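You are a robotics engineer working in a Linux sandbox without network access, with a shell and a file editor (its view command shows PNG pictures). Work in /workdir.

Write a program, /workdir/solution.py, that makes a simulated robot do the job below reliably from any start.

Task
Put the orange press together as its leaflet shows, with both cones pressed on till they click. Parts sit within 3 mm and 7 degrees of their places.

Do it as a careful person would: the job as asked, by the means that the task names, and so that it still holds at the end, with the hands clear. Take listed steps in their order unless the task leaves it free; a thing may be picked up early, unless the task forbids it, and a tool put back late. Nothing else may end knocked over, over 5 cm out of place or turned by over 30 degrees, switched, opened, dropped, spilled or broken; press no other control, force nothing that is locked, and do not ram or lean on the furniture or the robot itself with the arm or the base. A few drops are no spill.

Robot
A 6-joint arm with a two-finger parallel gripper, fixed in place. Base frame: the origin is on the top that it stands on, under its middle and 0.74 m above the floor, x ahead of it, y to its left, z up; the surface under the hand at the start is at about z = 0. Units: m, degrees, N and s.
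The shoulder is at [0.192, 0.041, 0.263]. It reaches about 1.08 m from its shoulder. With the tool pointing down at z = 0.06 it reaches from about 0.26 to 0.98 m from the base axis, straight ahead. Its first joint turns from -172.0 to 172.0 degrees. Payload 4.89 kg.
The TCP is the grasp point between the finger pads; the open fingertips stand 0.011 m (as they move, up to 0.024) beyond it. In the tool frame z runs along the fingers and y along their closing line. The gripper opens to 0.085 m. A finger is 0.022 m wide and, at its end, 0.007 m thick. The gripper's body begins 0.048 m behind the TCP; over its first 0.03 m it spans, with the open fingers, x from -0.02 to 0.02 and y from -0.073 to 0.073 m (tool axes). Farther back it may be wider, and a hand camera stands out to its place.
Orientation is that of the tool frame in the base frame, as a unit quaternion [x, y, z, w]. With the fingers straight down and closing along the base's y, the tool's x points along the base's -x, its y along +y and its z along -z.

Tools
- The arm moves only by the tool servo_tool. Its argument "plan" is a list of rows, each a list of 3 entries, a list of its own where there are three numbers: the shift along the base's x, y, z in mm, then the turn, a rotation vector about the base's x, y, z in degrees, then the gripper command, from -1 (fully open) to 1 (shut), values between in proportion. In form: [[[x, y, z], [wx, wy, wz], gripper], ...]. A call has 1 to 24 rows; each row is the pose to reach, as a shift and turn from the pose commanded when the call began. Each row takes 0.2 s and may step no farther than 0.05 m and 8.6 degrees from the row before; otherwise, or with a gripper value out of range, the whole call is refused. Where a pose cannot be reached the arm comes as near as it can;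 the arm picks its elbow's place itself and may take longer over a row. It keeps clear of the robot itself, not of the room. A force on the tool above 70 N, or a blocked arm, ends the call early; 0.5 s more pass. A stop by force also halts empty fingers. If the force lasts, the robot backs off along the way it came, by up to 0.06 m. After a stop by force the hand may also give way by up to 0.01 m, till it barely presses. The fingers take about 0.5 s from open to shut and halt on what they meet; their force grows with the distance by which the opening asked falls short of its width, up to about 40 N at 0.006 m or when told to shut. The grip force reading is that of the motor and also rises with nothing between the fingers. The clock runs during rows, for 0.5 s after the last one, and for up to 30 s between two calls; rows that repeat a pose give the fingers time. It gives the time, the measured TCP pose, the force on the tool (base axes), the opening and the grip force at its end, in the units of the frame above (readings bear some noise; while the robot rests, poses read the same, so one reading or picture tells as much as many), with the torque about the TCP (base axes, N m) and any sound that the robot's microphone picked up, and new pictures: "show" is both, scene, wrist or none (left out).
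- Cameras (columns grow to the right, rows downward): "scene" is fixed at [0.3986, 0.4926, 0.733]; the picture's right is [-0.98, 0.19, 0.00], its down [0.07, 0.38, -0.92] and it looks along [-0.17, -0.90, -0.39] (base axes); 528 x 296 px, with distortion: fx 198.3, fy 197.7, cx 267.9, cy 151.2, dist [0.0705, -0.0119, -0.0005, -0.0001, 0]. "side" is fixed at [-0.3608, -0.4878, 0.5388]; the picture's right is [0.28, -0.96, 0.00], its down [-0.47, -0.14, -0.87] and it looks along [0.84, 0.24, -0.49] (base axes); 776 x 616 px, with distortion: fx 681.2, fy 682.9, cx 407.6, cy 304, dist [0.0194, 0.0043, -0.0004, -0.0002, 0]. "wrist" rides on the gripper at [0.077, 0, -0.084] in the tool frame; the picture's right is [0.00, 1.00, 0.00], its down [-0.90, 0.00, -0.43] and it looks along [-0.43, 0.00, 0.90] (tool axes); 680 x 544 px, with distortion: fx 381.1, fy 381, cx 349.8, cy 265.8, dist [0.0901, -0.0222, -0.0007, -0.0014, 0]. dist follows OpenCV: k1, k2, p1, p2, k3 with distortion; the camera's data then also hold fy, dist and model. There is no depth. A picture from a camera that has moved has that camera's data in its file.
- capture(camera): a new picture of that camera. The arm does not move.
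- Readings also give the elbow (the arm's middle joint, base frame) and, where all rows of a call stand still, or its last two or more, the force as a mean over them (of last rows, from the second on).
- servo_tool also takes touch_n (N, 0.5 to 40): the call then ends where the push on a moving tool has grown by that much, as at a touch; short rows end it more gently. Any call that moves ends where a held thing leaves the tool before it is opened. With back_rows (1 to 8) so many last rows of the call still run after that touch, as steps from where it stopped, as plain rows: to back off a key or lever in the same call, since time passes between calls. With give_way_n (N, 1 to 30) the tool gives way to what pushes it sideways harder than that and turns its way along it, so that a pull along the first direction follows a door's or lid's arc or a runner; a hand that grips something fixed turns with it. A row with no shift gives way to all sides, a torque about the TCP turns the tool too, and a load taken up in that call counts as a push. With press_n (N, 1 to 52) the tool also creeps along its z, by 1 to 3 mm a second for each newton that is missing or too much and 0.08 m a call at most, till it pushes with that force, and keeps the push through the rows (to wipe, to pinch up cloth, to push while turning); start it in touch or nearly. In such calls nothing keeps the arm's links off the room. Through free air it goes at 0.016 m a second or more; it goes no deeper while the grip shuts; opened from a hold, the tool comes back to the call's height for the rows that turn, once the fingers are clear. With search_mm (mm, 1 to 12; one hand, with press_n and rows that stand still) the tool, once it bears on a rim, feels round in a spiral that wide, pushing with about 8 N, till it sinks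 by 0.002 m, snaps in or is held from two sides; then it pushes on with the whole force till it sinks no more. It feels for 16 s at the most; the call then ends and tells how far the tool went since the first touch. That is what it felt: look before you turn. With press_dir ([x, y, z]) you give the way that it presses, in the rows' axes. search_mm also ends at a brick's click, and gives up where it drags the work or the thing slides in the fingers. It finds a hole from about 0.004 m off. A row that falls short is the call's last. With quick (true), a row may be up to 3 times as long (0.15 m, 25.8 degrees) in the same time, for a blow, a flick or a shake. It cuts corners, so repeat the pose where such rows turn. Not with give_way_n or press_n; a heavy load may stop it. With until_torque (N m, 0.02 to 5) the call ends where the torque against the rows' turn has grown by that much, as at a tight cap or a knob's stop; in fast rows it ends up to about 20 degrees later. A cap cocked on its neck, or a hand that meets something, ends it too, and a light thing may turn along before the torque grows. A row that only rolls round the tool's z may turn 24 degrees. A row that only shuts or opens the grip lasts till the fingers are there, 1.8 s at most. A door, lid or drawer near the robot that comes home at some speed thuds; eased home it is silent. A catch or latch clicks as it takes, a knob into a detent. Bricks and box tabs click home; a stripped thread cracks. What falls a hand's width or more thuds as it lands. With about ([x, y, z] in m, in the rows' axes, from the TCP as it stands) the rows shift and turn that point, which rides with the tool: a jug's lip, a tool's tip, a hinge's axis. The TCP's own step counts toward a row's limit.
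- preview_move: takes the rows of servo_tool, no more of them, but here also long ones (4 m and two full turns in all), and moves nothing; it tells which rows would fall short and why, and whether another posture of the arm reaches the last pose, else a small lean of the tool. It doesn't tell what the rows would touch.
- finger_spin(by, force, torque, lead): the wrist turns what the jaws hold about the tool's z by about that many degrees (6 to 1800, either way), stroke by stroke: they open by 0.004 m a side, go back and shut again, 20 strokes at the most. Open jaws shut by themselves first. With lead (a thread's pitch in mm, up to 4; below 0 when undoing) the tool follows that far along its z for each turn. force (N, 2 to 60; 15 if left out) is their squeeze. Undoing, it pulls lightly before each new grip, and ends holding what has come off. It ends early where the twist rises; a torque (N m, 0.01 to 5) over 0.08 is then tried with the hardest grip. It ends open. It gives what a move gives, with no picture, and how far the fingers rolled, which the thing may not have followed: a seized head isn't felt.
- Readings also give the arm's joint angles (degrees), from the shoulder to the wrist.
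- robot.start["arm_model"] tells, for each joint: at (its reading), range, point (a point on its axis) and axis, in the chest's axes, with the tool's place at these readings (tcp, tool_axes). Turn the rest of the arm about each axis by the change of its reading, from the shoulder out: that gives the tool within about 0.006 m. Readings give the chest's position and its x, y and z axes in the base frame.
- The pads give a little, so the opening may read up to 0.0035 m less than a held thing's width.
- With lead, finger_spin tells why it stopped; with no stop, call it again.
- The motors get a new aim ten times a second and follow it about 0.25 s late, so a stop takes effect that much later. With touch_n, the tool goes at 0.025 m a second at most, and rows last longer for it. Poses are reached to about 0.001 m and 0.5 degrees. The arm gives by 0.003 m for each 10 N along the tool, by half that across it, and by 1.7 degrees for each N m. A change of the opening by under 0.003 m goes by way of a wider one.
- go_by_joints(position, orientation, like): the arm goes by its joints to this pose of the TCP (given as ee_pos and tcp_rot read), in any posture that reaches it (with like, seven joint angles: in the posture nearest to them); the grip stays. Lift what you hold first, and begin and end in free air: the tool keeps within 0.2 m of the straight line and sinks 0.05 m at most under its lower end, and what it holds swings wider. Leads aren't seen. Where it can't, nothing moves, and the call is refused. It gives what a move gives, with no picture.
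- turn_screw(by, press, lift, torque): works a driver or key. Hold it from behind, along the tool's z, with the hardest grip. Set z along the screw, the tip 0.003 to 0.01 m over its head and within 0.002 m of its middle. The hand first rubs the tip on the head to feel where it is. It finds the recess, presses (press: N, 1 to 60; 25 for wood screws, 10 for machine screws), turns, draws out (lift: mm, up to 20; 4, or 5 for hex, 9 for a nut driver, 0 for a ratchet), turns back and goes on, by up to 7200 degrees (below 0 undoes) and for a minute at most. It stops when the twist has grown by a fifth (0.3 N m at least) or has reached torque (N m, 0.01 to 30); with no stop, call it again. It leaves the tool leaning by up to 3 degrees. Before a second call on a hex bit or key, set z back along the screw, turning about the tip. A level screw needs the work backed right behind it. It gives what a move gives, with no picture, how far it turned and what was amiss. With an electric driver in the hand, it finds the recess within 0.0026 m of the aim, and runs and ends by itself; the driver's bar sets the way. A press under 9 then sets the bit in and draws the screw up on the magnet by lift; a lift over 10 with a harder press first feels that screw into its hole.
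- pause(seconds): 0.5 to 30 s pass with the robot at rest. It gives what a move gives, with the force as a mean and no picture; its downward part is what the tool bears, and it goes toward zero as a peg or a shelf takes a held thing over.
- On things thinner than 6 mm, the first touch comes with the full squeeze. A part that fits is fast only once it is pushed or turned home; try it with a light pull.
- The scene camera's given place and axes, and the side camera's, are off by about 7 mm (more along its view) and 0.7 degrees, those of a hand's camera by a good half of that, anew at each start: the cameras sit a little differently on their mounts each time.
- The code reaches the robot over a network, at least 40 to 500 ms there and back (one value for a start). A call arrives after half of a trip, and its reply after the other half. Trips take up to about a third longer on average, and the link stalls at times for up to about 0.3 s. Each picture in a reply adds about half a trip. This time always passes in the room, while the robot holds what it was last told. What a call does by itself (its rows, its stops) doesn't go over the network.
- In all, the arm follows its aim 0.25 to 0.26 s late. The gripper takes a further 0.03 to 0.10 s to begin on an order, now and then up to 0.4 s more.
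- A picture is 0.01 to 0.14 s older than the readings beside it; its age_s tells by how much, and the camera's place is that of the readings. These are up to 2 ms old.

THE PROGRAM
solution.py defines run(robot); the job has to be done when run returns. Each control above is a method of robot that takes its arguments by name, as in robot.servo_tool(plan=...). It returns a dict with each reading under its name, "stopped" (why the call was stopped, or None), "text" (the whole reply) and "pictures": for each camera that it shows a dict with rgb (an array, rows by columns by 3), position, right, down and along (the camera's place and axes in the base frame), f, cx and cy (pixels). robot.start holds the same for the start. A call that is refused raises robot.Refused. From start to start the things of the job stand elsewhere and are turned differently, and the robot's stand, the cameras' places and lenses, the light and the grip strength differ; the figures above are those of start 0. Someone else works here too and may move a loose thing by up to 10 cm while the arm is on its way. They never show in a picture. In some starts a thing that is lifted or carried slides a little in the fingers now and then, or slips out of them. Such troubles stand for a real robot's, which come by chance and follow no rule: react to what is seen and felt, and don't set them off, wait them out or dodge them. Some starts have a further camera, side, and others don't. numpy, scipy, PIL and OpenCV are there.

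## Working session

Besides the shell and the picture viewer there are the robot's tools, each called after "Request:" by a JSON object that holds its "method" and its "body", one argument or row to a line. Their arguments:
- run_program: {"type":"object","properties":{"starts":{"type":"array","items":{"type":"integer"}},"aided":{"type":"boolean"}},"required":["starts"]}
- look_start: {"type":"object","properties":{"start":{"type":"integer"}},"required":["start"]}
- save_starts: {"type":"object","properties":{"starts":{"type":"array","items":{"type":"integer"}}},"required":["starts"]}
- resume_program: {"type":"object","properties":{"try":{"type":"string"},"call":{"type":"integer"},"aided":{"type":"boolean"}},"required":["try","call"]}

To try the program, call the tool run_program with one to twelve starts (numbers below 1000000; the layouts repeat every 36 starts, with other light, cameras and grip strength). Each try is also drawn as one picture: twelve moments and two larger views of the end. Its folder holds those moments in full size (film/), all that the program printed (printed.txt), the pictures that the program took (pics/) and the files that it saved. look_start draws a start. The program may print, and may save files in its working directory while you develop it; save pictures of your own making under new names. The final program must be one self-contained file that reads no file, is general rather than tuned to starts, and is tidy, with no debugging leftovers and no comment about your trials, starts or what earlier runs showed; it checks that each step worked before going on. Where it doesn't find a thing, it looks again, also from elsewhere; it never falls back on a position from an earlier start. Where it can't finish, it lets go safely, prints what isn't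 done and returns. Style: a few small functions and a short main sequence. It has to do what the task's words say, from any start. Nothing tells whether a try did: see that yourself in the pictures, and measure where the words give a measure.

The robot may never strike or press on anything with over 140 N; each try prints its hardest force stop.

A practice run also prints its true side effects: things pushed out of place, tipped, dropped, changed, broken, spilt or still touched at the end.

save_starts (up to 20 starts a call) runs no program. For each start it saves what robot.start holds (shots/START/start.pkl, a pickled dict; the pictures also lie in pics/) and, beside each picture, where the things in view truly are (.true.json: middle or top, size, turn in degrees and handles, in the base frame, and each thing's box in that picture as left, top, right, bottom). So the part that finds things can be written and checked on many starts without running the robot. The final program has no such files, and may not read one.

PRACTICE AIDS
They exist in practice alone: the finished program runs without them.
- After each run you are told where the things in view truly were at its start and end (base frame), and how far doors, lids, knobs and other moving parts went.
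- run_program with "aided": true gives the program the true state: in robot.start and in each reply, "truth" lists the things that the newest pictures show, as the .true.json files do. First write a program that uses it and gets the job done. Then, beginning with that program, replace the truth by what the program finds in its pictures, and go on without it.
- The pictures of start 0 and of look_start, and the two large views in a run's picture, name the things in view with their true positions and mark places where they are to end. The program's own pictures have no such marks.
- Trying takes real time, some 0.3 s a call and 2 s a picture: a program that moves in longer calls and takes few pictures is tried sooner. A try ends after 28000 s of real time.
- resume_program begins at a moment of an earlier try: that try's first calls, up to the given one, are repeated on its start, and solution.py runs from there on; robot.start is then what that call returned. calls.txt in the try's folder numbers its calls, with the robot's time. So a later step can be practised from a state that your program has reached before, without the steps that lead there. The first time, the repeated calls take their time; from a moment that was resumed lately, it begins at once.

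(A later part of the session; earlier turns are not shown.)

```bash
cd /workdir && cat src/a_head.py src/b_*.py src/c_*.py src/d_*.py
```

```text
"""Puts the orange press together, guided by the wrist camera.

Lengths are in mm and angles in degrees. A pose is a 4 x 4 matrix. A part's own frame has its origin
in the middle of its underside and z along its axis.
"""
from contextlib import suppress
from dataclasses import dataclass, replace
from functools import cached_property, partial, reduce
from itertools import chain, combinations_with_replacement, islice, product
from operator import add

import cv2
import numpy as np
from scipy.spatial import ConvexHull
from scipy.spatial.transform import Rotation


class Failed(Exception):
    """A step did not work; it may be tried again."""


class Stuck(Exception):
    """The job cannot go on."""


# ---------------------------------------------------------------- poses

def pose(at=(0, 0, 0), turn=(0, 0, 0)):
    """Pose(s) from a position and a rotation vector."""
    at, turn = np.broadcast_arrays(np.asarray(at, float), np.asarray(turn, float))
    out = np.zeros(at.shape[:-1] + (4, 4))
    out[..., :3, :3] = Rotation.from_rotvec(turn.reshape(-1, 3), degrees=True).as_matrix().reshape(at.shape + (3,))
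    out[..., :3, 3], out[..., 3, 3] = at, 1
    return out


def spin(angle):
    return pose(turn=np.multiply.outer(angle, (0, 0, 1)))


def shifted(frame, by):
    return pose(by) @ frame


def rotvec(frame):
    return Rotation.from_matrix(frame[..., :3, :3]).as_rotvec(degrees=True)


def apply(frame, points):
    return points @ np.swapaxes(frame[..., :3, :3], -1, -2) + frame[..., None, :3, 3]


def norm(vectors):
    return np.linalg.norm(vectors, axis=-1)


def unit(vectors):
    return vectors / np.maximum(norm(vectors), 1e-9)[..., None]


def bearing(vectors):
    return np.degrees(np.arctan2(vectors[..., 1], vectors[..., 0]))


def wrap(angle, period=360):
    return (angle + period / 2) % period - period / 2


def tilt(frame):
    return np.degrees(np.arccos(np.clip(frame[..., 2, 2], -1, 1)))


def lies(frame):
    return tilt(frame) > 45


inv = np.linalg.inv


# ---------------------------------------------------------------- the arm's reach and the room it needs

SHOULDER = np.array([60., 0, 263])
UP = np.array([0., 0, 1])
DOWN = pose(turn=(0, 180, 0))
CAMERA_AT = np.array([77., 0, -84])
CAMERA_PITCH = 25.5
ARM_RADIUS = 60
MAST = (-85, -170, 45, 1000)    # on the robot's stand: x, y, radius, top
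OPEN, EMPTY = 85., 1.5      # the widest opening, and one that holds nothing


def pointing(heading, lean, at=(0, 0, 0)):
    """A tool pose whose camera faces along heading, with the fingers leaning that way from straight down."""
    return pose(at) @ spin(heading) @ pose(turn=np.multiply.outer(lean, (0, -1, 0))) @ DOWN


def azimuth(point):
    return bearing(point - SHOULDER)


def fingertip(width):
    """How far the fingertips stand beyond the TCP at this opening."""
    return min(24., np.sqrt(57 ** 2 - (width / 2 - 5.4) ** 2) - 32.3)


def posture(tools):
    """For tool poses: points along the forearm and wrist, the shoulder-to-wrist span, the last joint's angle,
    and how nearly the hand lines up with the wrist's axis."""
    along = tools[..., :3, 2]
    wrist = tools[..., :3, 3] - 242 * along
    first = np.radians(azimuth(wrist)) - np.arcsin(np.clip(133 / norm((wrist - SHOULDER)[..., :2]), 0, 1))
    out = np.stack([np.cos(first), np.sin(first), 0 * first], -1)
    left = np.cross(UP, out)
    link = unit(np.cross(along, left))
    knee = wrist - 100 * link
    reach = knee - 133 * left - SHOULDER
    span = norm(reach)
    rise = np.arctan2(reach[..., 2], (reach * out).sum(-1))
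    rise = rise + np.arccos(np.clip((425 ** 2 + span ** 2 - 392 ** 2) / (850 * span), -1, 1))
    elbow = 425 * (np.cos(rise)[..., None] * out + np.sin(rise)[..., None] * UP)
    forearm = [SHOULDER + elbow + (reach - elbow) * k for k in np.linspace(0, 1, 9)]
    roll = np.degrees(np.arctan2((tools[..., :3, 1] * link).sum(-1), -(tools[..., :3, 0] * link).sum(-1)))
    return np.stack(forearm + [knee - 65 * left, knee, wrist], -2), span, -roll, np.abs((along * left).sum(-1))


def reachable(tools):
    points, span, roll, lined_up = posture(tools)
    free = (points[..., -4:, 2].max(-1) < 595) & (norm(points[..., :2] - MAST[:2]).min(-1) > MAST[2] + ARM_RADIUS)
    return free & (span > 180) & (span < 815) & (np.abs(roll) < 170) & (lined_up < 0.8)


def hand_balls(width):
    """Balls (x, y, z, radius) that cover the hand, in the tool frame."""
    tip, side = fingertip(width), width / 2
    finger = [(x, side + 3.5, tip - back, 3.5) for x in (-7.5, 0, 7.5) for back in (3.5, 12)]
    finger += [(x, side + 6, tip - 26, 6) for x in (-5, 5)]
    finger += [(0, side + 10, tip - 44, 14), (0, side / 2 + 32, -60, 20)]
    body = [(0, 0, -80, 40), (0, 0, -130, 42), (0, 0, -185, 42), (78, 0, -95, 27), (-45, 0, -110, 25)]
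    return np.array(finger + [(x, -y, z, r) for x, y, z, r in finger] + body)


def gaps(centres, radii, posts):
    """The least gap between balls and the robot's stand or upright cylinders (x, y, radius, top)."""
    beyond = np.stack([centres[..., 0] - 158, np.abs(centres[..., 1]) - 225, centres[..., 2] - 95], -1)
    gap = norm(np.maximum(beyond, 0))
    for x, y, radius, top in posts:
        beyond = np.stack([norm(centres[..., :2] - (x, y)) - radius, centres[..., 2] - top], -1)
        gap = np.minimum(gap, norm(np.maximum(beyond, 0)) + np.minimum(beyond.max(-1), 0))
    return (gap - radii).min(-1)


def fence(points, margin=110, radius=1e6):
    """Huge posts that enclose the points and the robot, with a margin."""
    corners = np.vstack([np.array(points)[:, :2], 300 * spin(np.arange(0, 360, 45))[:, :2, 0]])
    return [(x * (margin + radius - offset), y * (margin + radius - offset), radius, 1000)
            for x, y, offset in ConvexHull(corners).equations]


def clearance(tools, balls, posts):
    """The least gap that the arm and these balls on the tool keep at the tool poses."""
    centres, arm = apply(tools, balls[:, :3]), posture(tools)[0]
    bulky = balls[:, 3] > 10
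    table = np.minimum((centres[..., 2] - balls[:, 3])[..., bulky].min(-1), arm[..., 2].min(-1) - ARM_RADIUS) - 8
    trunk = gaps(centres, balls[:, 3], [*posts, MAST, (*SHOULDER[:2], 85, 340)])
    return np.minimum(np.minimum(table, trunk), gaps(arm, ARM_RADIUS, posts))


def to_polar(tool):
    """Azimuth, radius, height, yaw from the radial direction, and the lean in radial axes."""
    angle = azimuth(tool[:3, 3])
    local = spin(-angle) @ tool
    axis = np.cross(-UP, local[:3, 2])
    lean = unit(axis) * np.degrees(np.arctan2(norm(axis), -local[2, 2]))
    roll = posture(tool)[2]
    yaw = roll + wrap(bearing(-(pose(turn=-lean) @ local)[:3, 0]) - roll)
    return np.array([angle, norm((tool[:3, 3] - SHOULDER)[:2]), tool[2, 3], yaw, *lean[:2]])


def from_polar(polar):
    angle, radius, height, yaw, lean_x, lean_y = np.moveaxis(polar, -1, 0)
    out = pose(np.stack([radius, 0 * radius, height], -1), np.stack([lean_x, lean_y, 0 * yaw], -1))
    return pose(SHOULDER * (1, 1, 0)) @ spin(angle) @ out @ spin(yaw) @ DOWN


def raised(polar, height):
    """The polar pose lifted to this height, and moved in, out or around as far as the arm needs for that."""
    lifted = np.r_[polar[:2], max(polar[2], height), polar[3:]]
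    if reachable(from_polar(lifted)):
        return lifted
    moves = np.array(list(product(range(0, 19, 3), range(-240, 241, 8), *[[0]] * 4)))
    return lifted + moves[np.argmin(norm(moves[:, :2] * (8, 1)) + 1000 * ~reachable(from_polar(lifted + moves)))]


def overhead(angle, radius, height, lean=0):
    """A tool pose within reach, at or near this place, with the camera on the robot's side."""
    return from_polar(raised(np.array([angle, radius, 0, 0, 0, -lean]), height))


def route(start, goal, height, stride):
    """Tool poses, a row apart, that lead up to the height, around the base and down to the goal."""
    a, b = to_polar(start), to_polar(goal)
    corners = [a, raised(a, height), raised(b, height), b]
    path = []
    for p, q in zip(corners, corners[1:]):
        fine = from_polar(np.linspace(p, q, 21))
        steps = inv(fine[:-1]) @ fine[1:]
        rows = int(np.ceil(20 * max(norm(steps[:, :3, 3]).max() / stride, norm(rotvec(steps)).max() / 7.5) - 1e-3))
        path += list(np.linspace(p, q, rows + 1)[1:])
    return from_polar(np.array(path or [b]))


def safest_route(start, goal, balls, posts, stride):
    """The lowest route that keeps well clear of everything."""
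    def cost(height):
        path = route(start, goal, height, 10)
        tight = np.clip(30 - clearance(path, balls, posts), 0, None)
        return (tight ** 2).sum() + 300 * (~reachable(path)).sum() + 0.2 * len(path)

    return route(start, goal, min(range(0, 346, 15), key=cost), stride)


def ranked(tools, costs):
    """Up to a dozen of the tool poses, the cheapest first, without their closest neighbours in cost."""
    return tools[np.argsort(costs)[:36:3]]


def viewpoints(target, heading, posts, incline=35, distance=200):
    """Free tool poses from which the camera sees the target, those most like the wished-for one first."""
    wish = np.array([azimuth(target) + heading, incline, distance])
    change = np.array(list(product(range(-90, 91, 15), range(-30, 31, 10), (0, 40, 80, 130))), float)
    head, incl, dist = (wish + change).T
    tools = pointing(head, incl + 8 - CAMERA_PITCH)
    eyes = target - dist[:, None] * pointing(head, incl)[:, :3, 2]
    tools[:, :3, 3] = eyes - tools[:, :3, :3] @ CAMERA_AT
    others = [p for p in posts if norm(target[:2] - p[:2]) > 25]
    sight = gaps(target + np.linspace(0.15, 1, 12)[:, None] * (eyes - target)[:, None], 0, others)
    cost = np.abs(change) @ (0.5, 1, 0.25) + 2 * np.clip(25 - sight, 0, 40)
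    cost += 0.5 * np.clip(240 - posture(tools)[1], 0, None)
    cost += 10 * np.clip(30 - clearance(tools, hand_balls(OPEN), posts), 0, None)
    return ranked(tools[reachable(tools)], cost[reachable(tools)])


# ---------------------------------------------------------------- moving

class Arm:
    def __init__(self, robot):
        self.robot, self.reply = robot, robot.start
        self.opening, self.heard = OPEN, ''

    @property
    def tool(self):
        turn = Rotation.from_quat(self.reply['tcp_rot']).as_rotvec(degrees=True)
        return pose(1000 * np.array(self.reply['ee_pos']), turn)

    @property
    def width(self):
        return 1000 * self.reply['width']

    def rows(self, path):
        now, grip = self.tool, float(np.clip(1 - 2 * self.opening / OPEN, -1, 1))
        rows, last = [], 0
        for goal in path:
            turn = rotvec(goal @ inv(now))
            last = min(turn, turn - 360 * unit(turn), key=lambda way: norm(way - last))
            rows.append([(goal - now)[:3, 3].round(3).tolist(), last.round(3).tolist(), grip])
        return rows

    def call(self, control, **arguments):
        try:
            return control(**arguments)
        except self.robot.Refused as refusal:
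            raise Failed(f'a move was refused: {refusal}') from None

    def can_follow(self, path):
        some = np.unique(np.linspace(0, len(path) - 1, 24).round().astype(int))
        preview = self.call(self.robot.preview_move, plan=self.rows(np.array(path)[some]))
        return 'would fall short' not in preview['text']

    def follow(self, path, **options):
        """Runs through the poses; returns why it stopped early, if it did."""
        for first in range(0, len(path), 20):
            piece = path[first:first + 20]
            self.reply = self.call(self.robot.servo_tool, plan=self.rows(piece), **options)
            self.heard += str(self.reply.get('heard') or '')
            miss = inv(self.tool) @ piece[-1]
            if self.opening == 0 and self.width < EMPTY:
                raise Failed('the fingers are empty')
            if self.reply['stopped']:
                return self.reply['stopped']
            if 'press_n' not in options and (norm(miss[:3, 3]) > 9 or norm(rotvec(miss)) > 3):
                return 'out of reach'
        return None

    def move(self, path):
        stopped = self.follow(path)
        if stopped:
            raise Failed(f'the arm stopped on its way: {stopped}')

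    def straight(self, goal, stride=20.):
        """Poses that lead the TCP straight to the goal."""
        now = self.tool
        shift, turn = goal[:3, 3] - now[:3, 3], rotvec(goal @ inv(now))
        count = int(max(norm(shift) / stride, norm(turn) / 5)) + 1
        share = np.arange(1, count + 1)[:, None] / count
        return pose(now[:3, 3] + share * shift, share * turn) @ pose(turn=rotvec(now))

    def feel(self, goal, stride, force):
        """Goes straight to the goal unless something is touched first; returns whether it was."""
        return self.follow(self.straight(goal, stride), touch_n=force) is not None

    def wriggle(self):
        """Feels around, pressing lightly downward, until what the hand holds sinks in."""
        self.follow([self.tool] * 2, press_n=8, search_mm=5, press_dir=[0, 0, -1])

    def settle(self, goal):
        """Goes to a pose nearby and corrects what is left over."""
        for _ in range(4):
            self.move(self.straight(goal))
            if norm((self.tool - goal)[:2, 3]) < 0.35:
                break

    def grip(self, opening):
        self.opening = opening
        self.follow([self.tool])

    def picture(self):
        self.follow([self.tool] * 2, show='wrist')
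        return self.reply['pictures']['wrist']


# ---------------------------------------------------------------- shapes

SMOOTH, CREASE, GLASS = range(3)


class Shape:
    """Edge samples (point, tangent, the normals of the two faces), their kinds, and the solids that hide them."""

    def __init__(self, edges, kinds, sections=(), boxes=()):
        self.edges, self.kinds, self.sections, self.boxes = edges, kinds, list(sections), list(boxes)

    def __add__(self, other):
        return Shape(np.vstack([self.edges, other.edges]), np.r_[self.kinds, other.kinds],
                     self.sections + other.sections, self.boxes + other.boxes)

    def moved(self, frame):
        edges = self.edges @ frame[:3, :3].T
        edges[:, 0] += frame[:3, 3]
        return Shape(edges, self.kinds, [s + (0, frame[2, 3]) for s in self.sections],
                     [(frame @ centre, half) for centre, half in self.boxes])

    def ring_of(self, count):
        return reduce(add, [self.moved(spin(360 * k / count)) for k in range(count)])

    @cached_property
    def section(self):
        cut = np.zeros((1000, 320), np.uint8)
        for outline in self.sections:
            cv2.fillPoly(cut, [np.round(4 * outline).astype(np.int32)], 1)
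        return cv2.erode(np.pad(cut[1:-1], ((1, 1), (0, 0))), np.ones((5, 5), np.uint8))

    def hides(self, points, eye):
        rays = unit(eye - points)
        steps = np.arange(1.5, 170, 1.3, dtype=np.float32)
        x, y, z = points.T[..., None].astype(np.float32) + rays.T[..., None].astype(np.float32) * steps
        hit = cv2.remap(self.section, 4 * np.sqrt(x * x + y * y), 4 * z, cv2.INTER_NEAREST).any(1)
        for centre, half in self.boxes:
            start, way = apply(inv(centre), points), rays @ centre[:3, :3] + 1e-9
            a, b = (half - 0.3 - start) / way, (0.3 - half - start) / way
            hit |= np.maximum(np.minimum(a, b).max(1), 0) < np.maximum(a, b).min(1)
        return hit

    def outline(self, eye):
        """The edges seen from the eye: points, outward normals of their sight planes, weights, and which are glass."""
        rays = eye - self.edges[:, 0]
        one, two = np.einsum('nk,nfk->fn', rays, self.edges[:, 2:])
        keep = (one * two < 0) | (self.kinds == GLASS) | ((self.kinds == CREASE) & (one > 0))
        points, tangents, *faces = self.edges[keep].transpose(1, 0, 2)
        kinds, rays = self.kinds[keep], unit(rays[keep])
        across = np.cross(tangents, rays)
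        outward = np.cross(rays, np.cross(sum(faces), rays))
        sides = np.sign((across * outward).sum(1, keepdims=True) + 1e-9)
        normals = np.where((kinds == SMOOTH)[:, None], outward, across * sides)
        weights = np.where((one * two < 0)[keep], 1, 0.4) * norm(across)
        seen = ~self.hides(points, eye)
        return points[seen], unit(normals[seen]), weights[seen], kinds[seen] == GLASS


def lathe(*profile, glass=False):
    """A body of revolution from its (radius, height) corners, listed up the outside."""
    corners = np.array(profile, float)
    ways = unit(np.diff(corners, axis=0))
    faces = np.c_[ways[:, 1], 0 * ways[:, 0], -ways[:, 0]]
    edges, kinds = [], []

    def sweep(samples, count, kind):
        turns = spin(np.arange(count) * 360 / count)[:, :3, :3]
        edges.append(np.einsum('aij,snj->sani', turns, np.array(samples, float)).reshape(-1, 4, 3))
        kinds.append(np.full(len(edges[-1]), kind))

    for (r, z), before, after in zip(corners[1:], faces, faces[1:]):
        kind = SMOOTH if before @ after > 0.935 else GLASS if glass else CREASE
        sweep([[(r, 0, z), (0, 1, 0), before, after]], int(np.clip(2.5 * r, 16, 90)), kind)
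    for a, b, way, face in zip(corners, corners[1:], ways, faces):
        if abs(way[1]) > 0.05:
            stations = np.linspace(a, b, 2 * int(norm(b - a) / 2.5) + 3)[1::2]
            sides = [spin(angle)[:3, :3] @ face for angle in (-3, 3)]
            sweep([[(r, 0, z), (way[0], 0, way[1]), *sides] for r, z in stations], 60, SMOOTH)
    return Shape(np.vstack(edges), np.concatenate(kinds), [] if glass else [corners])


def bar(x0, x1, half_width, z0, z1):
    """A box along x."""
    centre, half = np.array([x0 + x1, 0, z0 + z1]) / 2, np.array([x1 - x0, 2 * half_width, z1 - z0]) / 2
    edges = []
    for axis, s, t in product(range(3), (-1, 1), (-1, 1)):
        along, one, two = np.roll(np.eye(3), -axis, 0) * [[1], [s], [t]]
        for k in np.linspace(-1, 1, 2 * round(half[axis] / 1.25) + 1)[1::2]:
            edges.append([centre + half * (k * along + one + two), along, one, two])
    return Shape(np.array(edges), np.full(len(edges), CREASE), boxes=[(pose(centre), half)] * int(z1 > z0))


def pipe(radius, *path):
    """A round bar through (x, z) points."""
    pieces = []
    for a, b in zip(np.array(path, float), np.array(path[1:], float)):
        straight = lathe((radius, 0), (radius, norm(b - a)), glass=True)
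        pieces.append(straight.moved(pose((a[0], 0, a[1]), (0, 90 - bearing(b - a), 0))))
    return reduce(add, pieces)


# ---------------------------------------------------------------- the parts

@dataclass(eq=False)
class Part:
    name: str
    radius: float
    height: float
    seat: float         # height of its underside in the finished press
    period: float       # the turn after which it looks the same; 0 if it is round
    patch: tuple        # a colour, the radii of a ring that has it and of one that hasn't, and their height
    shape: Shape
    bulk: tuple = ()    # cylinders (x, radius, top) that hold it, where one would be too coarse
    topple: float = 0   # the tilt at which it lies when it has fallen over
    rights: float = 0   # a tilt from which it falls back on its foot


MOTOR = Part('motor', 71, 80, 0, 360, ('dark', 35, 72, 80),
             lathe((0, 0), (70.8, 0), (70.8, 17), (66.3, 67.8), (56.2, 67.8), (56.2, 80), (0, 80))
             + lathe((0, 5.7), (70.9, 5.7), (70.9, 13.9), (0, 13.9), glass=True)
             + bar(-7.5, 7.5, 7.5, 80, 80) + bar(55, 65.7, 8.8, 67.8, 73.5))
JUG = Part('jug', 72, 72, 68, 360, ('pale', 40, 0, 16),
           lathe((58, 0), (64.2, 0), (64.8, 16.2), (18.1, 16.2), (18.1, 44.2), (13.6, 44.2), (13.6, 66),
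                 (10.3, 66), (10.3, 0))
           + lathe((64.8, 16.2), (71.1, 72), (67.2, 72), (61.4, 16.2), (50, 16.2), glass=True)
           + pipe(5.5, (68, 63), (90.5, 63), (99, 57), (99, 34), (90.5, 24.7), (66, 24.7)),
           bulk=((0, 72, 72), (88, 18, 69)))
SPINDLE = Part('spindle', 9, 96, 68, 90, ('dark', 2, 28, 60),
               lathe((0, 12), (8.3, 12), (8.3, 67.5), (4.4, 67.5), (4.4, 93), (3, 96), (0, 96))
               + bar(-5.5, 5.5, 5.5, 67.5, 80),
               topple=90)
DISC = Part('pulp disc', 58, 21, 112, 30, ('green', 17, 0, 15),
            lathe((53.1, 0), (58.3, 0), (58.3, 3), (53.1, 3), (53.1, 0))
            + lathe((18.6, 0), (18.6, 20.8), (14.1, 20.8), (14.1, 0)) + bar(17, 54, 4.5, 0, 3).ring_of(12))
BASKET = Part('basket', 74, 39, 117, 0, ('orange', 66, 0, 27),
              lathe((55, 0), (59, 0), (64, 23.2), (73.9, 23.2), (73.9, 38.2), (69.8, 38.2), (69.8, 26.5), (62.7, 26.5),
                    (55.5, 3.2), (55, 3.2)) + lathe((27, 3.2), (19.8, 3.2), (19.8, 0), (27, 0)))
SWEEPER = Part('sweeper', 52, 26, 124, 90, ('dark', 8, 60, 20),
               lathe((0, 12.3), (14, 12.3), (14, 26.3), (0, 26.3)) + bar(-6, 6, 6, 26.3, 26.3)
               + (bar(13, 30, 2.4, 11.3, 16.4) + bar(24.2, 52.2, 2, 0, 15.1)).ring_of(4))
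SMALL = Part('small cone', 29, 41, 151, 0, ('yellow', 14, 0, 14),
             lathe((0, 0), (29.2, 0), (29.2, 2.3), (21.1, 2.3), (21.1, 14.6), (17.3, 24), (11.9, 32), (6.6, 38),
                   (3, 40.8), (0, 41.5)),
             topple=119, rights=25)
LARGE = Part('large cone', 29, 51, 154, 0, ('white', 14, 42, 22),
             lathe((0, 0), (29.2, 0), (29.2, 13.7), (25.8, 22), (20.1, 33), (12.4, 43), (7.4, 48.2), (3, 50.4), (0, 51))
             + lathe((21.5, 5), (21.5, 0), (29, 0)),
             topple=117, rights=20)
COVER = Part('cover', 69, 89, 144, 0, ('orange', 4, 28, 80),
             lathe((0, 69), (12.4, 69), (12.4, 86.4), (10.9, 89), (0, 89))
             + lathe((60, 0), (68.8, 0), (68.8, 39.8), (47, 68.1), (13, 68.1), glass=True),
             bulk=((0, 69, 52), (0, 58, 69), (0, 13, 89)))
PARTS = [JUG, SPINDLE, DISC, BASKET, SWEEPER, SMALL, LARGE, COVER]
CONES = [SMALL, LARGE]
```

```bash
cd /workdir && cat src/e_view.py src/f_fit.py src/g_find.py
```

```text
# ---------------------------------------------------------------- pictures

def sample(image, pixels):
    flat = pixels.reshape(-1, 2).astype(np.float32)
    padded = np.pad(flat, ((0, -len(flat) % 512), (0, 0))).reshape(-1, 512, 2)
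    values = cv2.remap(image, padded, None, cv2.INTER_LINEAR)
    return values.reshape((-1,) + image.shape[2:])[:len(flat)].reshape(pixels.shape[:-1] + image.shape[2:])


def blur(image, sigma):
    return cv2.GaussianBlur(image, (0, 0), sigma)


class View:
    """An undistorted wrist picture. lens is the camera's error: shift (3), turn (3) and focal length in per cent.
    screens are posts that hide what is behind them."""

    def __init__(self, picture, tool, width, lens, screens):
        self.tool, self.lens, self.screens, self.fields = tool, lens, screens, {}
        axes = Rotation.from_matrix(np.array([picture['right'], picture['down'], picture['along']]).T)
        self.mount = pose(1000 * np.array(picture['position']), axes.as_rotvec(degrees=True))
        self.focal = np.array([picture['f'], picture.get('fy', picture['f'])])
        self.centre = np.array([picture['cx'], picture['cy']])
        matrix = np.vstack([np.c_[np.diag(self.focal), self.centre], UP])
        rgb = np.asarray(picture['rgb'], np.float32)
        distortion = np.array(picture['dist'], float)
        maps = cv2.initUndistortRectifyMap(matrix, distortion, None, matrix, rgb.shape[1::-1], cv2.CV_32F)
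        rgb = cv2.remap(rgb, *maps, cv2.INTER_CUBIC, borderMode=cv2.BORDER_REPLICATE)
        self.free = cv2.remap(np.ones(rgb.shape[:2], np.float32), *maps, cv2.INTER_NEAREST)
        self.mask_hand(width)
        self.free = cv2.erode(self.free, np.ones((7, 7), np.uint8), borderValue=0)
        grey = np.median(rgb[::4, ::4][self.free[::4, ::4] > 0], axis=0) + 1
        self.image = blur(np.maximum(rgb, 0) / grey + 0.12, 0.7)

    def mask_hand(self, width):
        tip, side = fingertip(width), width / 2
        blocks = [[(side, tip), (side + 7.5, tip), (side + 8, tip - 20), (side, tip - 38), (side + 14, tip - 38)],
                  [(side - 3, tip - 38), (side + 17, tip - 38), (72, -55), (5, -55)], [(0, -46), (72, -55), (0, -55)]]
        for (block, half), sign in product(zip(blocks, (11.5, 18, 20)), (-1, 1)):
            corners = np.array([(x, sign * y, z) for y, z in block for x in (-half, half)])
            hull = cv2.convexHull(self.project(apply(self.tool, corners)).astype(np.int32))
            cv2.fillConvexPoly(self.free, hull, 0)

    def camera(self, lens=None):
        lens = self.lens if lens is None else lens
        return self.mount @ pose(lens[:3], lens[3:6])

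    def project(self, points, frame=np.eye(4), lens=None):
        lens = self.lens if lens is None else lens
        seen = apply(inv(self.camera(lens)) @ frame, points)
        return seen[..., :2] / np.maximum(seen[..., 2:], 1) * self.focal * (1 + lens[6] / 100) + self.centre

    def edges(self, shape, frame, blockers=()):
        """The shape's visible edges: points in its frame, normals in the picture, weights, and which are glass."""
        local = inv(frame) @ self.camera()
        points, normals, weights, glass = shape.outline(local[:3, 3])
        keep = sample(self.free, self.project(points, frame)) > 0.99
        for other, place in blockers:
            keep &= ~other.hides(apply(inv(place) @ frame, points), (inv(place) @ self.camera())[:3, 3])
        return points[keep], unit(normals[keep] @ local[:3, :2]), weights[keep], glass[keep]

    def field(self, sigma):
        """Edge directions as doubled-angle vectors, spread over sigma pixels."""
        if 0 not in self.fields:
            dx, dy = (cv2.Sobel(np.log(self.image), -1, *order) / 8 for order in ((1, 0), (0, 1)))
            tensor = blur(np.dstack([(dx * dx - dy * dy).mean(2), 2 * (dx * dy).mean(2)]), 0.8)
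            strength, angle = np.sqrt(norm(tensor)), np.arctan2(tensor[..., 1], tensor[..., 0]) / 2
            slopes = [(strength * 1e4 * f(angle)).astype(np.int16) for f in (np.cos, np.sin)]
            ridge = cv2.Canny(*slopes, 40, 60, L2gradient=True)
            self.fields[0] = unit(tensor) * ((ridge > 0) * self.free * strength / (strength + 0.015))[..., None]
        if sigma not in self.fields:
            spread = blur(self.fields[0], sigma) * 2.5 * sigma
            self.fields[sigma] = (spread / np.maximum(norm(spread), 1)[..., None]).astype(np.float32)
        return self.fields[sigma]

    @cached_property
    def colours(self):
        red, green, blue = np.moveaxis(np.log(self.image), -1, 0)
        warm, vivid, light = red - green, green - blue, (red + green + blue) / 3
        plain = (np.abs(warm) < 0.28) & (vivid < 0.55)
        masks = dict(dark=plain & (light < -0.3), pale=plain & (light > -0.4), white=plain & (light > -0.1),
                     green=(warm < -0.25) & (vivid > 0.5), orange=(warm > 0.3) & (vivid > 0.4),
                     yellow=(np.abs(warm - 0.08) < 0.2) & (vivid > 0.7))
        return {name: mask.astype(np.uint8) for name, mask in masks.items()}

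    def patch(self, frames, colour, inner, outer, height):
        """How far a ring on the frames has the colour and differs from a ring around it, and the share in sight."""
        circle = spin(np.arange(0, 360, 45))[:, :3, 0]
        patch, around = (self.project(circle * radius + UP * height, frames) for radius in (inner, outer))
        free = sample(self.free, patch)
        tint = (sample(self.colours[colour], patch) * free).sum(-1) / (free.sum(-1) + 0.01)
        if outer:
            own = np.median(sample(self.image, patch), -2, keepdims=True) + 1e-3
            contrast = norm(np.log((sample(self.image, around) + 1e-3) / own)) / (0.2 if colour == 'white' else 0.7)
            tint = tint * np.clip(1.4 * np.clip(contrast, 0, 1).mean(-1) - 0.3, 0, 1)
        return tint, free.mean(-1) * ~self.screened(apply(frames, UP[None] * height))

    def screened(self, points):
        rays = points + np.linspace(0, 0.8, 12)[:, None] * (self.camera()[:3, 3] - points)
        return (gaps(rays, 0, self.screens) < 0) & (gaps(points, 0, self.screens) > 0)

    def tinted(self, part, frames):
        """The same for the part's patch. A cone that lies may show only the rim of its hollow foot."""
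        tint, sight = self.patch(frames, *part.patch)
        if part in CONES and lies(frames).all():
            tint = np.maximum(tint, self.patch(frames, part.patch[0], 25, part.patch[2], 0)[0])
        return tint, sight

    def match(self, pixels, normals, sigma):
        """How well edges with these normals lie at these pixels, from -1 to 1."""
        x, y = np.moveaxis(normals, -1, 0)
        values = sample(self.field(sigma), pixels)
        return values[..., 0] * (x * x - y * y) + values[..., 1] * 2 * x * y

    def nearest_edges(self, pixels, normals, reach):
        """Offsets along the normals to the best edges within reach, and their strengths."""
        along = np.arange(-reach - 1, reach + 1.1, 0.5)
        line = pixels[:, None] + along[:, None] * normals[:, None]
        profile = sum(sample(self.image, line + k * normals[:, None, ::-1] * (1, -1)) for k in (-1, 0, 1)) / 3
        slope = norm(profile[:, 2:] - profile[:, :-2]) / profile.mean((1, 2))[:, None].clip(0.1)
        a, b, c = slope[:, :-2], slope[:, 1:-1], slope[:, 2:]
        peaks = b * ((b >= a) & (b > c))
        best = np.arange(len(b)), np.argmax(np.sqrt(peaks) * np.exp(-(along[2:-2] / reach) ** 2), 1)
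        fine = np.clip((a - c)[best] / np.minimum((a - 2 * b + c)[best], -1e-9), -1, 1)
        return along[2:-2][best[1]] + fine / 4, peaks[best]


# ---------------------------------------------------------------- fitting shapes to pictures

def nudged(frame, pivot, change):
    return pivot @ pose(change[..., :3], change[..., 3:6]) @ inv(pivot) @ frame


def search(shape, views, frame, pivot, spread, blockers=(), sigmas=(6, 4, 4, 2.5, 2.5, 1.5)):
    """A shrinking random search for the pose at which the shape's edges match best."""
    random = np.random.default_rng(0)
    mean, scatter = np.zeros(6), np.diag(np.square(spread))
    for sigma in sigmas:
        edges = [(view, *view.edges(shape, nudged(frame, pivot, mean), blockers)) for view in views]
        for _ in range(2):
            changes = np.vstack([mean, random.multivariate_normal(mean, scatter, 300)])
            frames, score, total = nudged(frame, pivot, changes), 0, 1
            for view, points, normals, weights, _ in edges:
                some = random.permutation(len(points))[:150]
                if len(some):
                    score = score + view.match(view.project(points[some], frames), normals[some], sigma) @ weights[some]
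                    total += weights[some].sum()
            score = score / total - 0.004 * norm(changes / np.maximum(spread, 1e-6)) ** 2
            best = changes[np.argsort(-score)[:25]]
            mean, scatter = best[:12].mean(0), 0.75 * np.cov(best.T) + 0.25 * scatter
    return nudged(frame, pivot, mean)


def refine(shape, views, frame, pivot, spread, blockers=(), start=None, lens_spread=np.zeros(7), reaches=(4, 3, 2, 2)):
    """Least squares on the edges, tied to frame by spread; with lens_spread it also corrects the views' lens."""
    lens, scale = views[0].lens, np.r_[spread, lens_spread]
    loose = np.flatnonzero(scale)
    first = np.eye(4) if start is None else inv(pivot) @ start @ inv(frame) @ pivot
    values = np.r_[first[:3, 3], rotvec(first), lens]
    for reach in reaches:
        now, pairs = nudged(frame, pivot, values), []
        for view in views:
            points, normals, weights, _ = view.edges(shape, now, blockers)
            if len(points):
                pixels = view.project(points, now)
                offsets, strengths = view.nearest_edges(pixels, normals, reach)
                weights = weights * strengths / (strengths + 0.06)
                pairs.append((view, points, normals, pixels + offsets[:, None] * normals, weights))
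        if not pairs:
            break

        def misses(v):
            at = nudged(frame, pivot, v)
            return np.concatenate([((view.project(p, at, v[6:]) - q) * n).sum(1) for view, p, n, q, _ in pairs])

        for _ in range(3):
            miss = misses(values)
            slopes = np.array([misses(values + 0.01 * np.eye(13)[k]) - miss for k in loose]) * 100
            trust = np.concatenate([pair[-1] for pair in pairs]) / (1 + (miss * 4 / reach) ** 2) * 0.5
            tie = scale[loose] ** -2.
            pull = slopes @ (trust * miss) + tie * values[loose]
            values[loose] -= np.linalg.solve((slopes * trust) @ slopes.T + np.diag(tie), pull)
        lens[:] = values[6:]
    return nudged(frame, pivot, values)


def agreement(shape, views, frame, blockers=()):
    """The share of the shape's visible edges that the pictures show."""
    found, total = 0, 10
    for view in views:
        points, normals, weights, _ = view.edges(shape, frame, blockers)
        if len(points):
            found += np.clip(view.match(view.project(points, frame), normals, 1), 0, None) @ weights
            total += weights.sum()
    return found / total


# ---------------------------------------------------------------- finding the parts

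GRID = 5
LIKELY, SURE = 0.27, 0.42       # qualities of fit
STANDING = pose(4 * UP)


def bottom(part, frame):
    return apply(frame, part.shape.edges[:, 0])[:, 2].min()


def stance(part, angle, height):
    """The part tilted by the angle, with its patch over the origin and its lowest point just above the height."""
    frame = pose(turn=(0, angle, 0)) @ pose(-UP * part.patch[3])
    return shifted(frame, UP * (height + 4 - bottom(part, frame)))


def stances(part, highest, leaning=False):
    """The ways in which a part may have come to rest: upright or on its side, or else leaning on something."""
    if leaning:
        angles = range(20, 141 if part.topple else 101, 20)
        return [stance(part, *way) for way in product(angles, [0, *np.arange(80, highest, 20)])]
    upright = [stance(part, 0, height) for height in np.arange(0, max(highest, 30), 14)]
    return upright + [stance(part, part.topple, 0)] * (part.topple > 0)


def sweep(part, stance, view, places):
    """Per place: how well the part, resting there, matches the view, and how much of it is in sight."""
    eye = view.camera()[:3, 3]
    frames = pose(places) @ spin(bearing(eye - places))
    tint, sight = view.tinted(part, frames @ stance)
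    if lies(stance):
        tint = np.maximum(tint, view.tinted(part, frames @ spin(180) @ stance)[0])
    score, rings = np.zeros(len(places)), norm((places - eye)[:, :2]) // 50
    yaws = np.arange(0, 360 if lies(stance) else 90 if part is SWEEPER else 1, 10)
    for ring, turn in product(np.unique(rings[tint * sight > 0.3]), spin(yaws) @ stance):
        here = np.flatnonzero((rings == ring) & (tint * sight > 0.3))
        points, normals, weights, _ = part.shape.outline(apply(inv(turn), np.array([[50 * ring + 25, 0, eye[2]]]))[0])
        some, turned = np.linspace(0, len(points) - 1, 70).astype(int), frames[here] @ turn
        across = unit(normals[some] @ np.swapaxes(turned[:, :3, :3], 1, 2) @ view.camera()[:3, :2])
        pixels = view.project(points[some], turned)
        seen = sample(view.free, pixels) @ weights[some] + 0.1 * weights[some].sum()
        score[here] = np.maximum(score[here], view.match(pixels, across, 2.5) @ weights[some] / seen * tint[here])
    return score, sight * 500 / np.maximum(norm(places - eye), 300)


def likelihood(part, stance, views, places, allowed):
    """Per place of a grid: how well the views agree that the part rests there."""
    total, weight = np.zeros(allowed.shape), np.full(allowed.shape, 0.4)
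    for view in views:
        pixels = view.project(places + apply(stance, UP[None] * part.patch[3]))
        here = allowed & (sample(cv2.dilate(view.free, np.ones((41, 41))), pixels) > 0)
        score, sight = np.zeros((2,) + allowed.shape)
        if here.any():
            score[here], sight[here] = sweep(part, stance, view, places[here])
        total += cv2.dilate(score, np.ones((3, 3))) * sight
        weight += sight
    return blur(total / weight, 0.7)


def guesses(part, views, near, within, taken=(), ways=(STANDING,)):
    """Rough poses of the part, the likeliest first, near one of some points and outside the taken places."""
    near = np.atleast_2d(near)[:, :2]
    x, y = np.meshgrid(*(np.arange(a - within, b + within + 1, GRID) for a, b in zip(near.min(0), near.max(0))))
    places = np.dstack([x, y, 0 * x])
    inside = (norm(places[..., None, :2] - near).min(-1) < within) & (x > -250)
    free = (inside & (gaps(places[..., None, :] + UP * stance[2, 3], 0.6 * part.radius, taken) > 0) for stance in ways)
    scores = np.array([likelihood(part, stance, views, places, allowed) for stance, allowed in zip(ways, free)])
    for _ in range(3 if len(ways) == 1 else 6):
        way, *cell = np.unravel_index(np.argmax(scores), scores.shape)
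        if scores.max() > 0.08:
            place = places[tuple(cell)]
            scores[way, norm(places - place) < 30] = 0
            yaws = np.arange(0, 360 if lies(ways[way]) else 1, 6)
            frames = by_match(part, views, pose(place) @ spin(yaws) @ ways[way])
            sectors = np.unique(bearing(frames[:, :3, 2]) // 60, return_index=True)[1]
            yield from frames[np.sort(sectors)[:4]]


def middle(part, frame):
    return pose(apply(frame, UP[None] * part.height / 2)[0])


def by_match(part, views, frames, blockers=()):
    """The frames, those first at which the part's edges match best."""
    scores = np.zeros(len(frames))
    for view, (k, frame) in product(views, enumerate(frames)):
        points, normals, weights, _ = view.edges(part.shape, frame, blockers)
        if len(points):
            scores[k] += view.match(view.project(points, frame), normals, 2.5) @ weights
    return frames[np.argsort(-scores)]


def best_yaw(part, views, frame, blockers=()):
    yaws = np.arange(0, part.period or 1, 6 if part.period > 30 else 3)
    return by_match(part, views, frame @ spin(yaws), blockers)[0]


def quality(part, views, frame, blockers=()):
    tints = np.array([view.tinted(part, frame) for view in views])
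    colour = 1.25 * tints.prod(1).sum() / max(tints[:, 1].sum(), 0.9)
    return agreement(part.shape, views, frame, blockers) * min(1, colour)


def play(part, frame):
    """How far off this rough pose of the part may be, along and about the base's axes."""
    lean = 0 if part.name == MOTOR.name else 2 if part is SPINDLE else 5
    return np.array([6, 6, 3, 3.5, 3.5, 12] if lies(frame) else [6, 6, 4, lean, lean, 6 * (part.period > 0)])


def locate(part, views, frame, spread, blockers=()):
    """The part's pose, starting from a frame that is off by about spread, and how well it fits the views."""
    pivot = middle(part, frame)
    views = sorted(views, key=lambda v: norm((v.camera() - pivot)[:3, 3]) / (v.tinted(part, frame)[1] + 0.01))[:3]
    views = [v for v in views if v.tinted(part, frame)[1] > 0.3] or views[:1]
    if part.period in (30, 90):
        frame = best_yaw(part, views, frame, blockers)
    rough = best_yaw(part, views, search(part.shape, views, frame, pivot, spread, blockers), blockers)
    start = search(part.shape, views, rough, middle(part, rough), spread / 2, blockers, sigmas=(2.5, 2.5, 1.5))
    frame = refine(part.shape, views, rough, middle(part, rough), spread, blockers, start)
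    return frame, quality(part, views, frame, blockers)


def spots(part, views, rough_poses, blockers=(), slack=1., least=LIKELY):
    """Poses, fitted from the rough ones, that the views bear out: sure ones at once, then the rest, the best first."""
    likely = []
    for rough in rough_poses:
        frame, fit = locate(part, views, rough, slack * play(part, rough), blockers)
        print('   spot', part.name, rough[:3, 3].round(), frame[:3, 3].round(1), round(tilt(frame), 1), round(fit, 2))  # DEV
        if fit > SURE:
            yield frame
        elif fit > least:
            likely.append((fit, frame))
    yield from (frame for _, frame in sorted(likely, key=lambda pair: -pair[0]))


def calibrate(press, views, frame):
    """Corrects the views' lens so that they agree on the press, which stands on the table; returns its pose."""
    fits = [locate(press, [view], frame, 1.3 * play(press, frame)) for view in views]
    weights = np.repeat([fit ** 2 for _, fit in fits], 3)
    terms = np.vstack([np.c_[np.eye(3, 2), -view.mount[:3, :3]] for view in views])
    places = np.ravel([seen[:3, 3] for seen, _ in fits])
    x, y, *shift = np.linalg.lstsq(terms * weights[:, None], places * weights, rcond=None)[0]
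    views[0].lens[:3] += shift
    frame = shifted(frame, (x, y, 0) - frame[:3, 3])
    for reaches in ((8, 6, 4, 3), (4, 3, 2, 2)):
        frame = refine(press.shape, views, best_yaw(press, views, frame), pose(frame[:3, 3]), (8, 8, 0, 0, 0, 5),
                       lens_spread=(4, 4, 10, 0.5, 0.5, 0.5, 0.3), reaches=reaches)
    return frame


def post(part, frame):
    """Upright cylinders (x, y, radius, top) that hold the part."""
    lean, posts = np.radians(tilt(frame)), []
    for offset, radius, height in part.bulk or [(0, part.radius, part.height)]:
        x, y, z = apply(frame, np.array([[offset, 0, height / 2]]))[0]
        top = z + height / 2 * abs(np.cos(lean)) + radius * np.sin(lean)
        posts.append((x, y, radius + height / 2 * np.sin(lean), top))
    return posts
```

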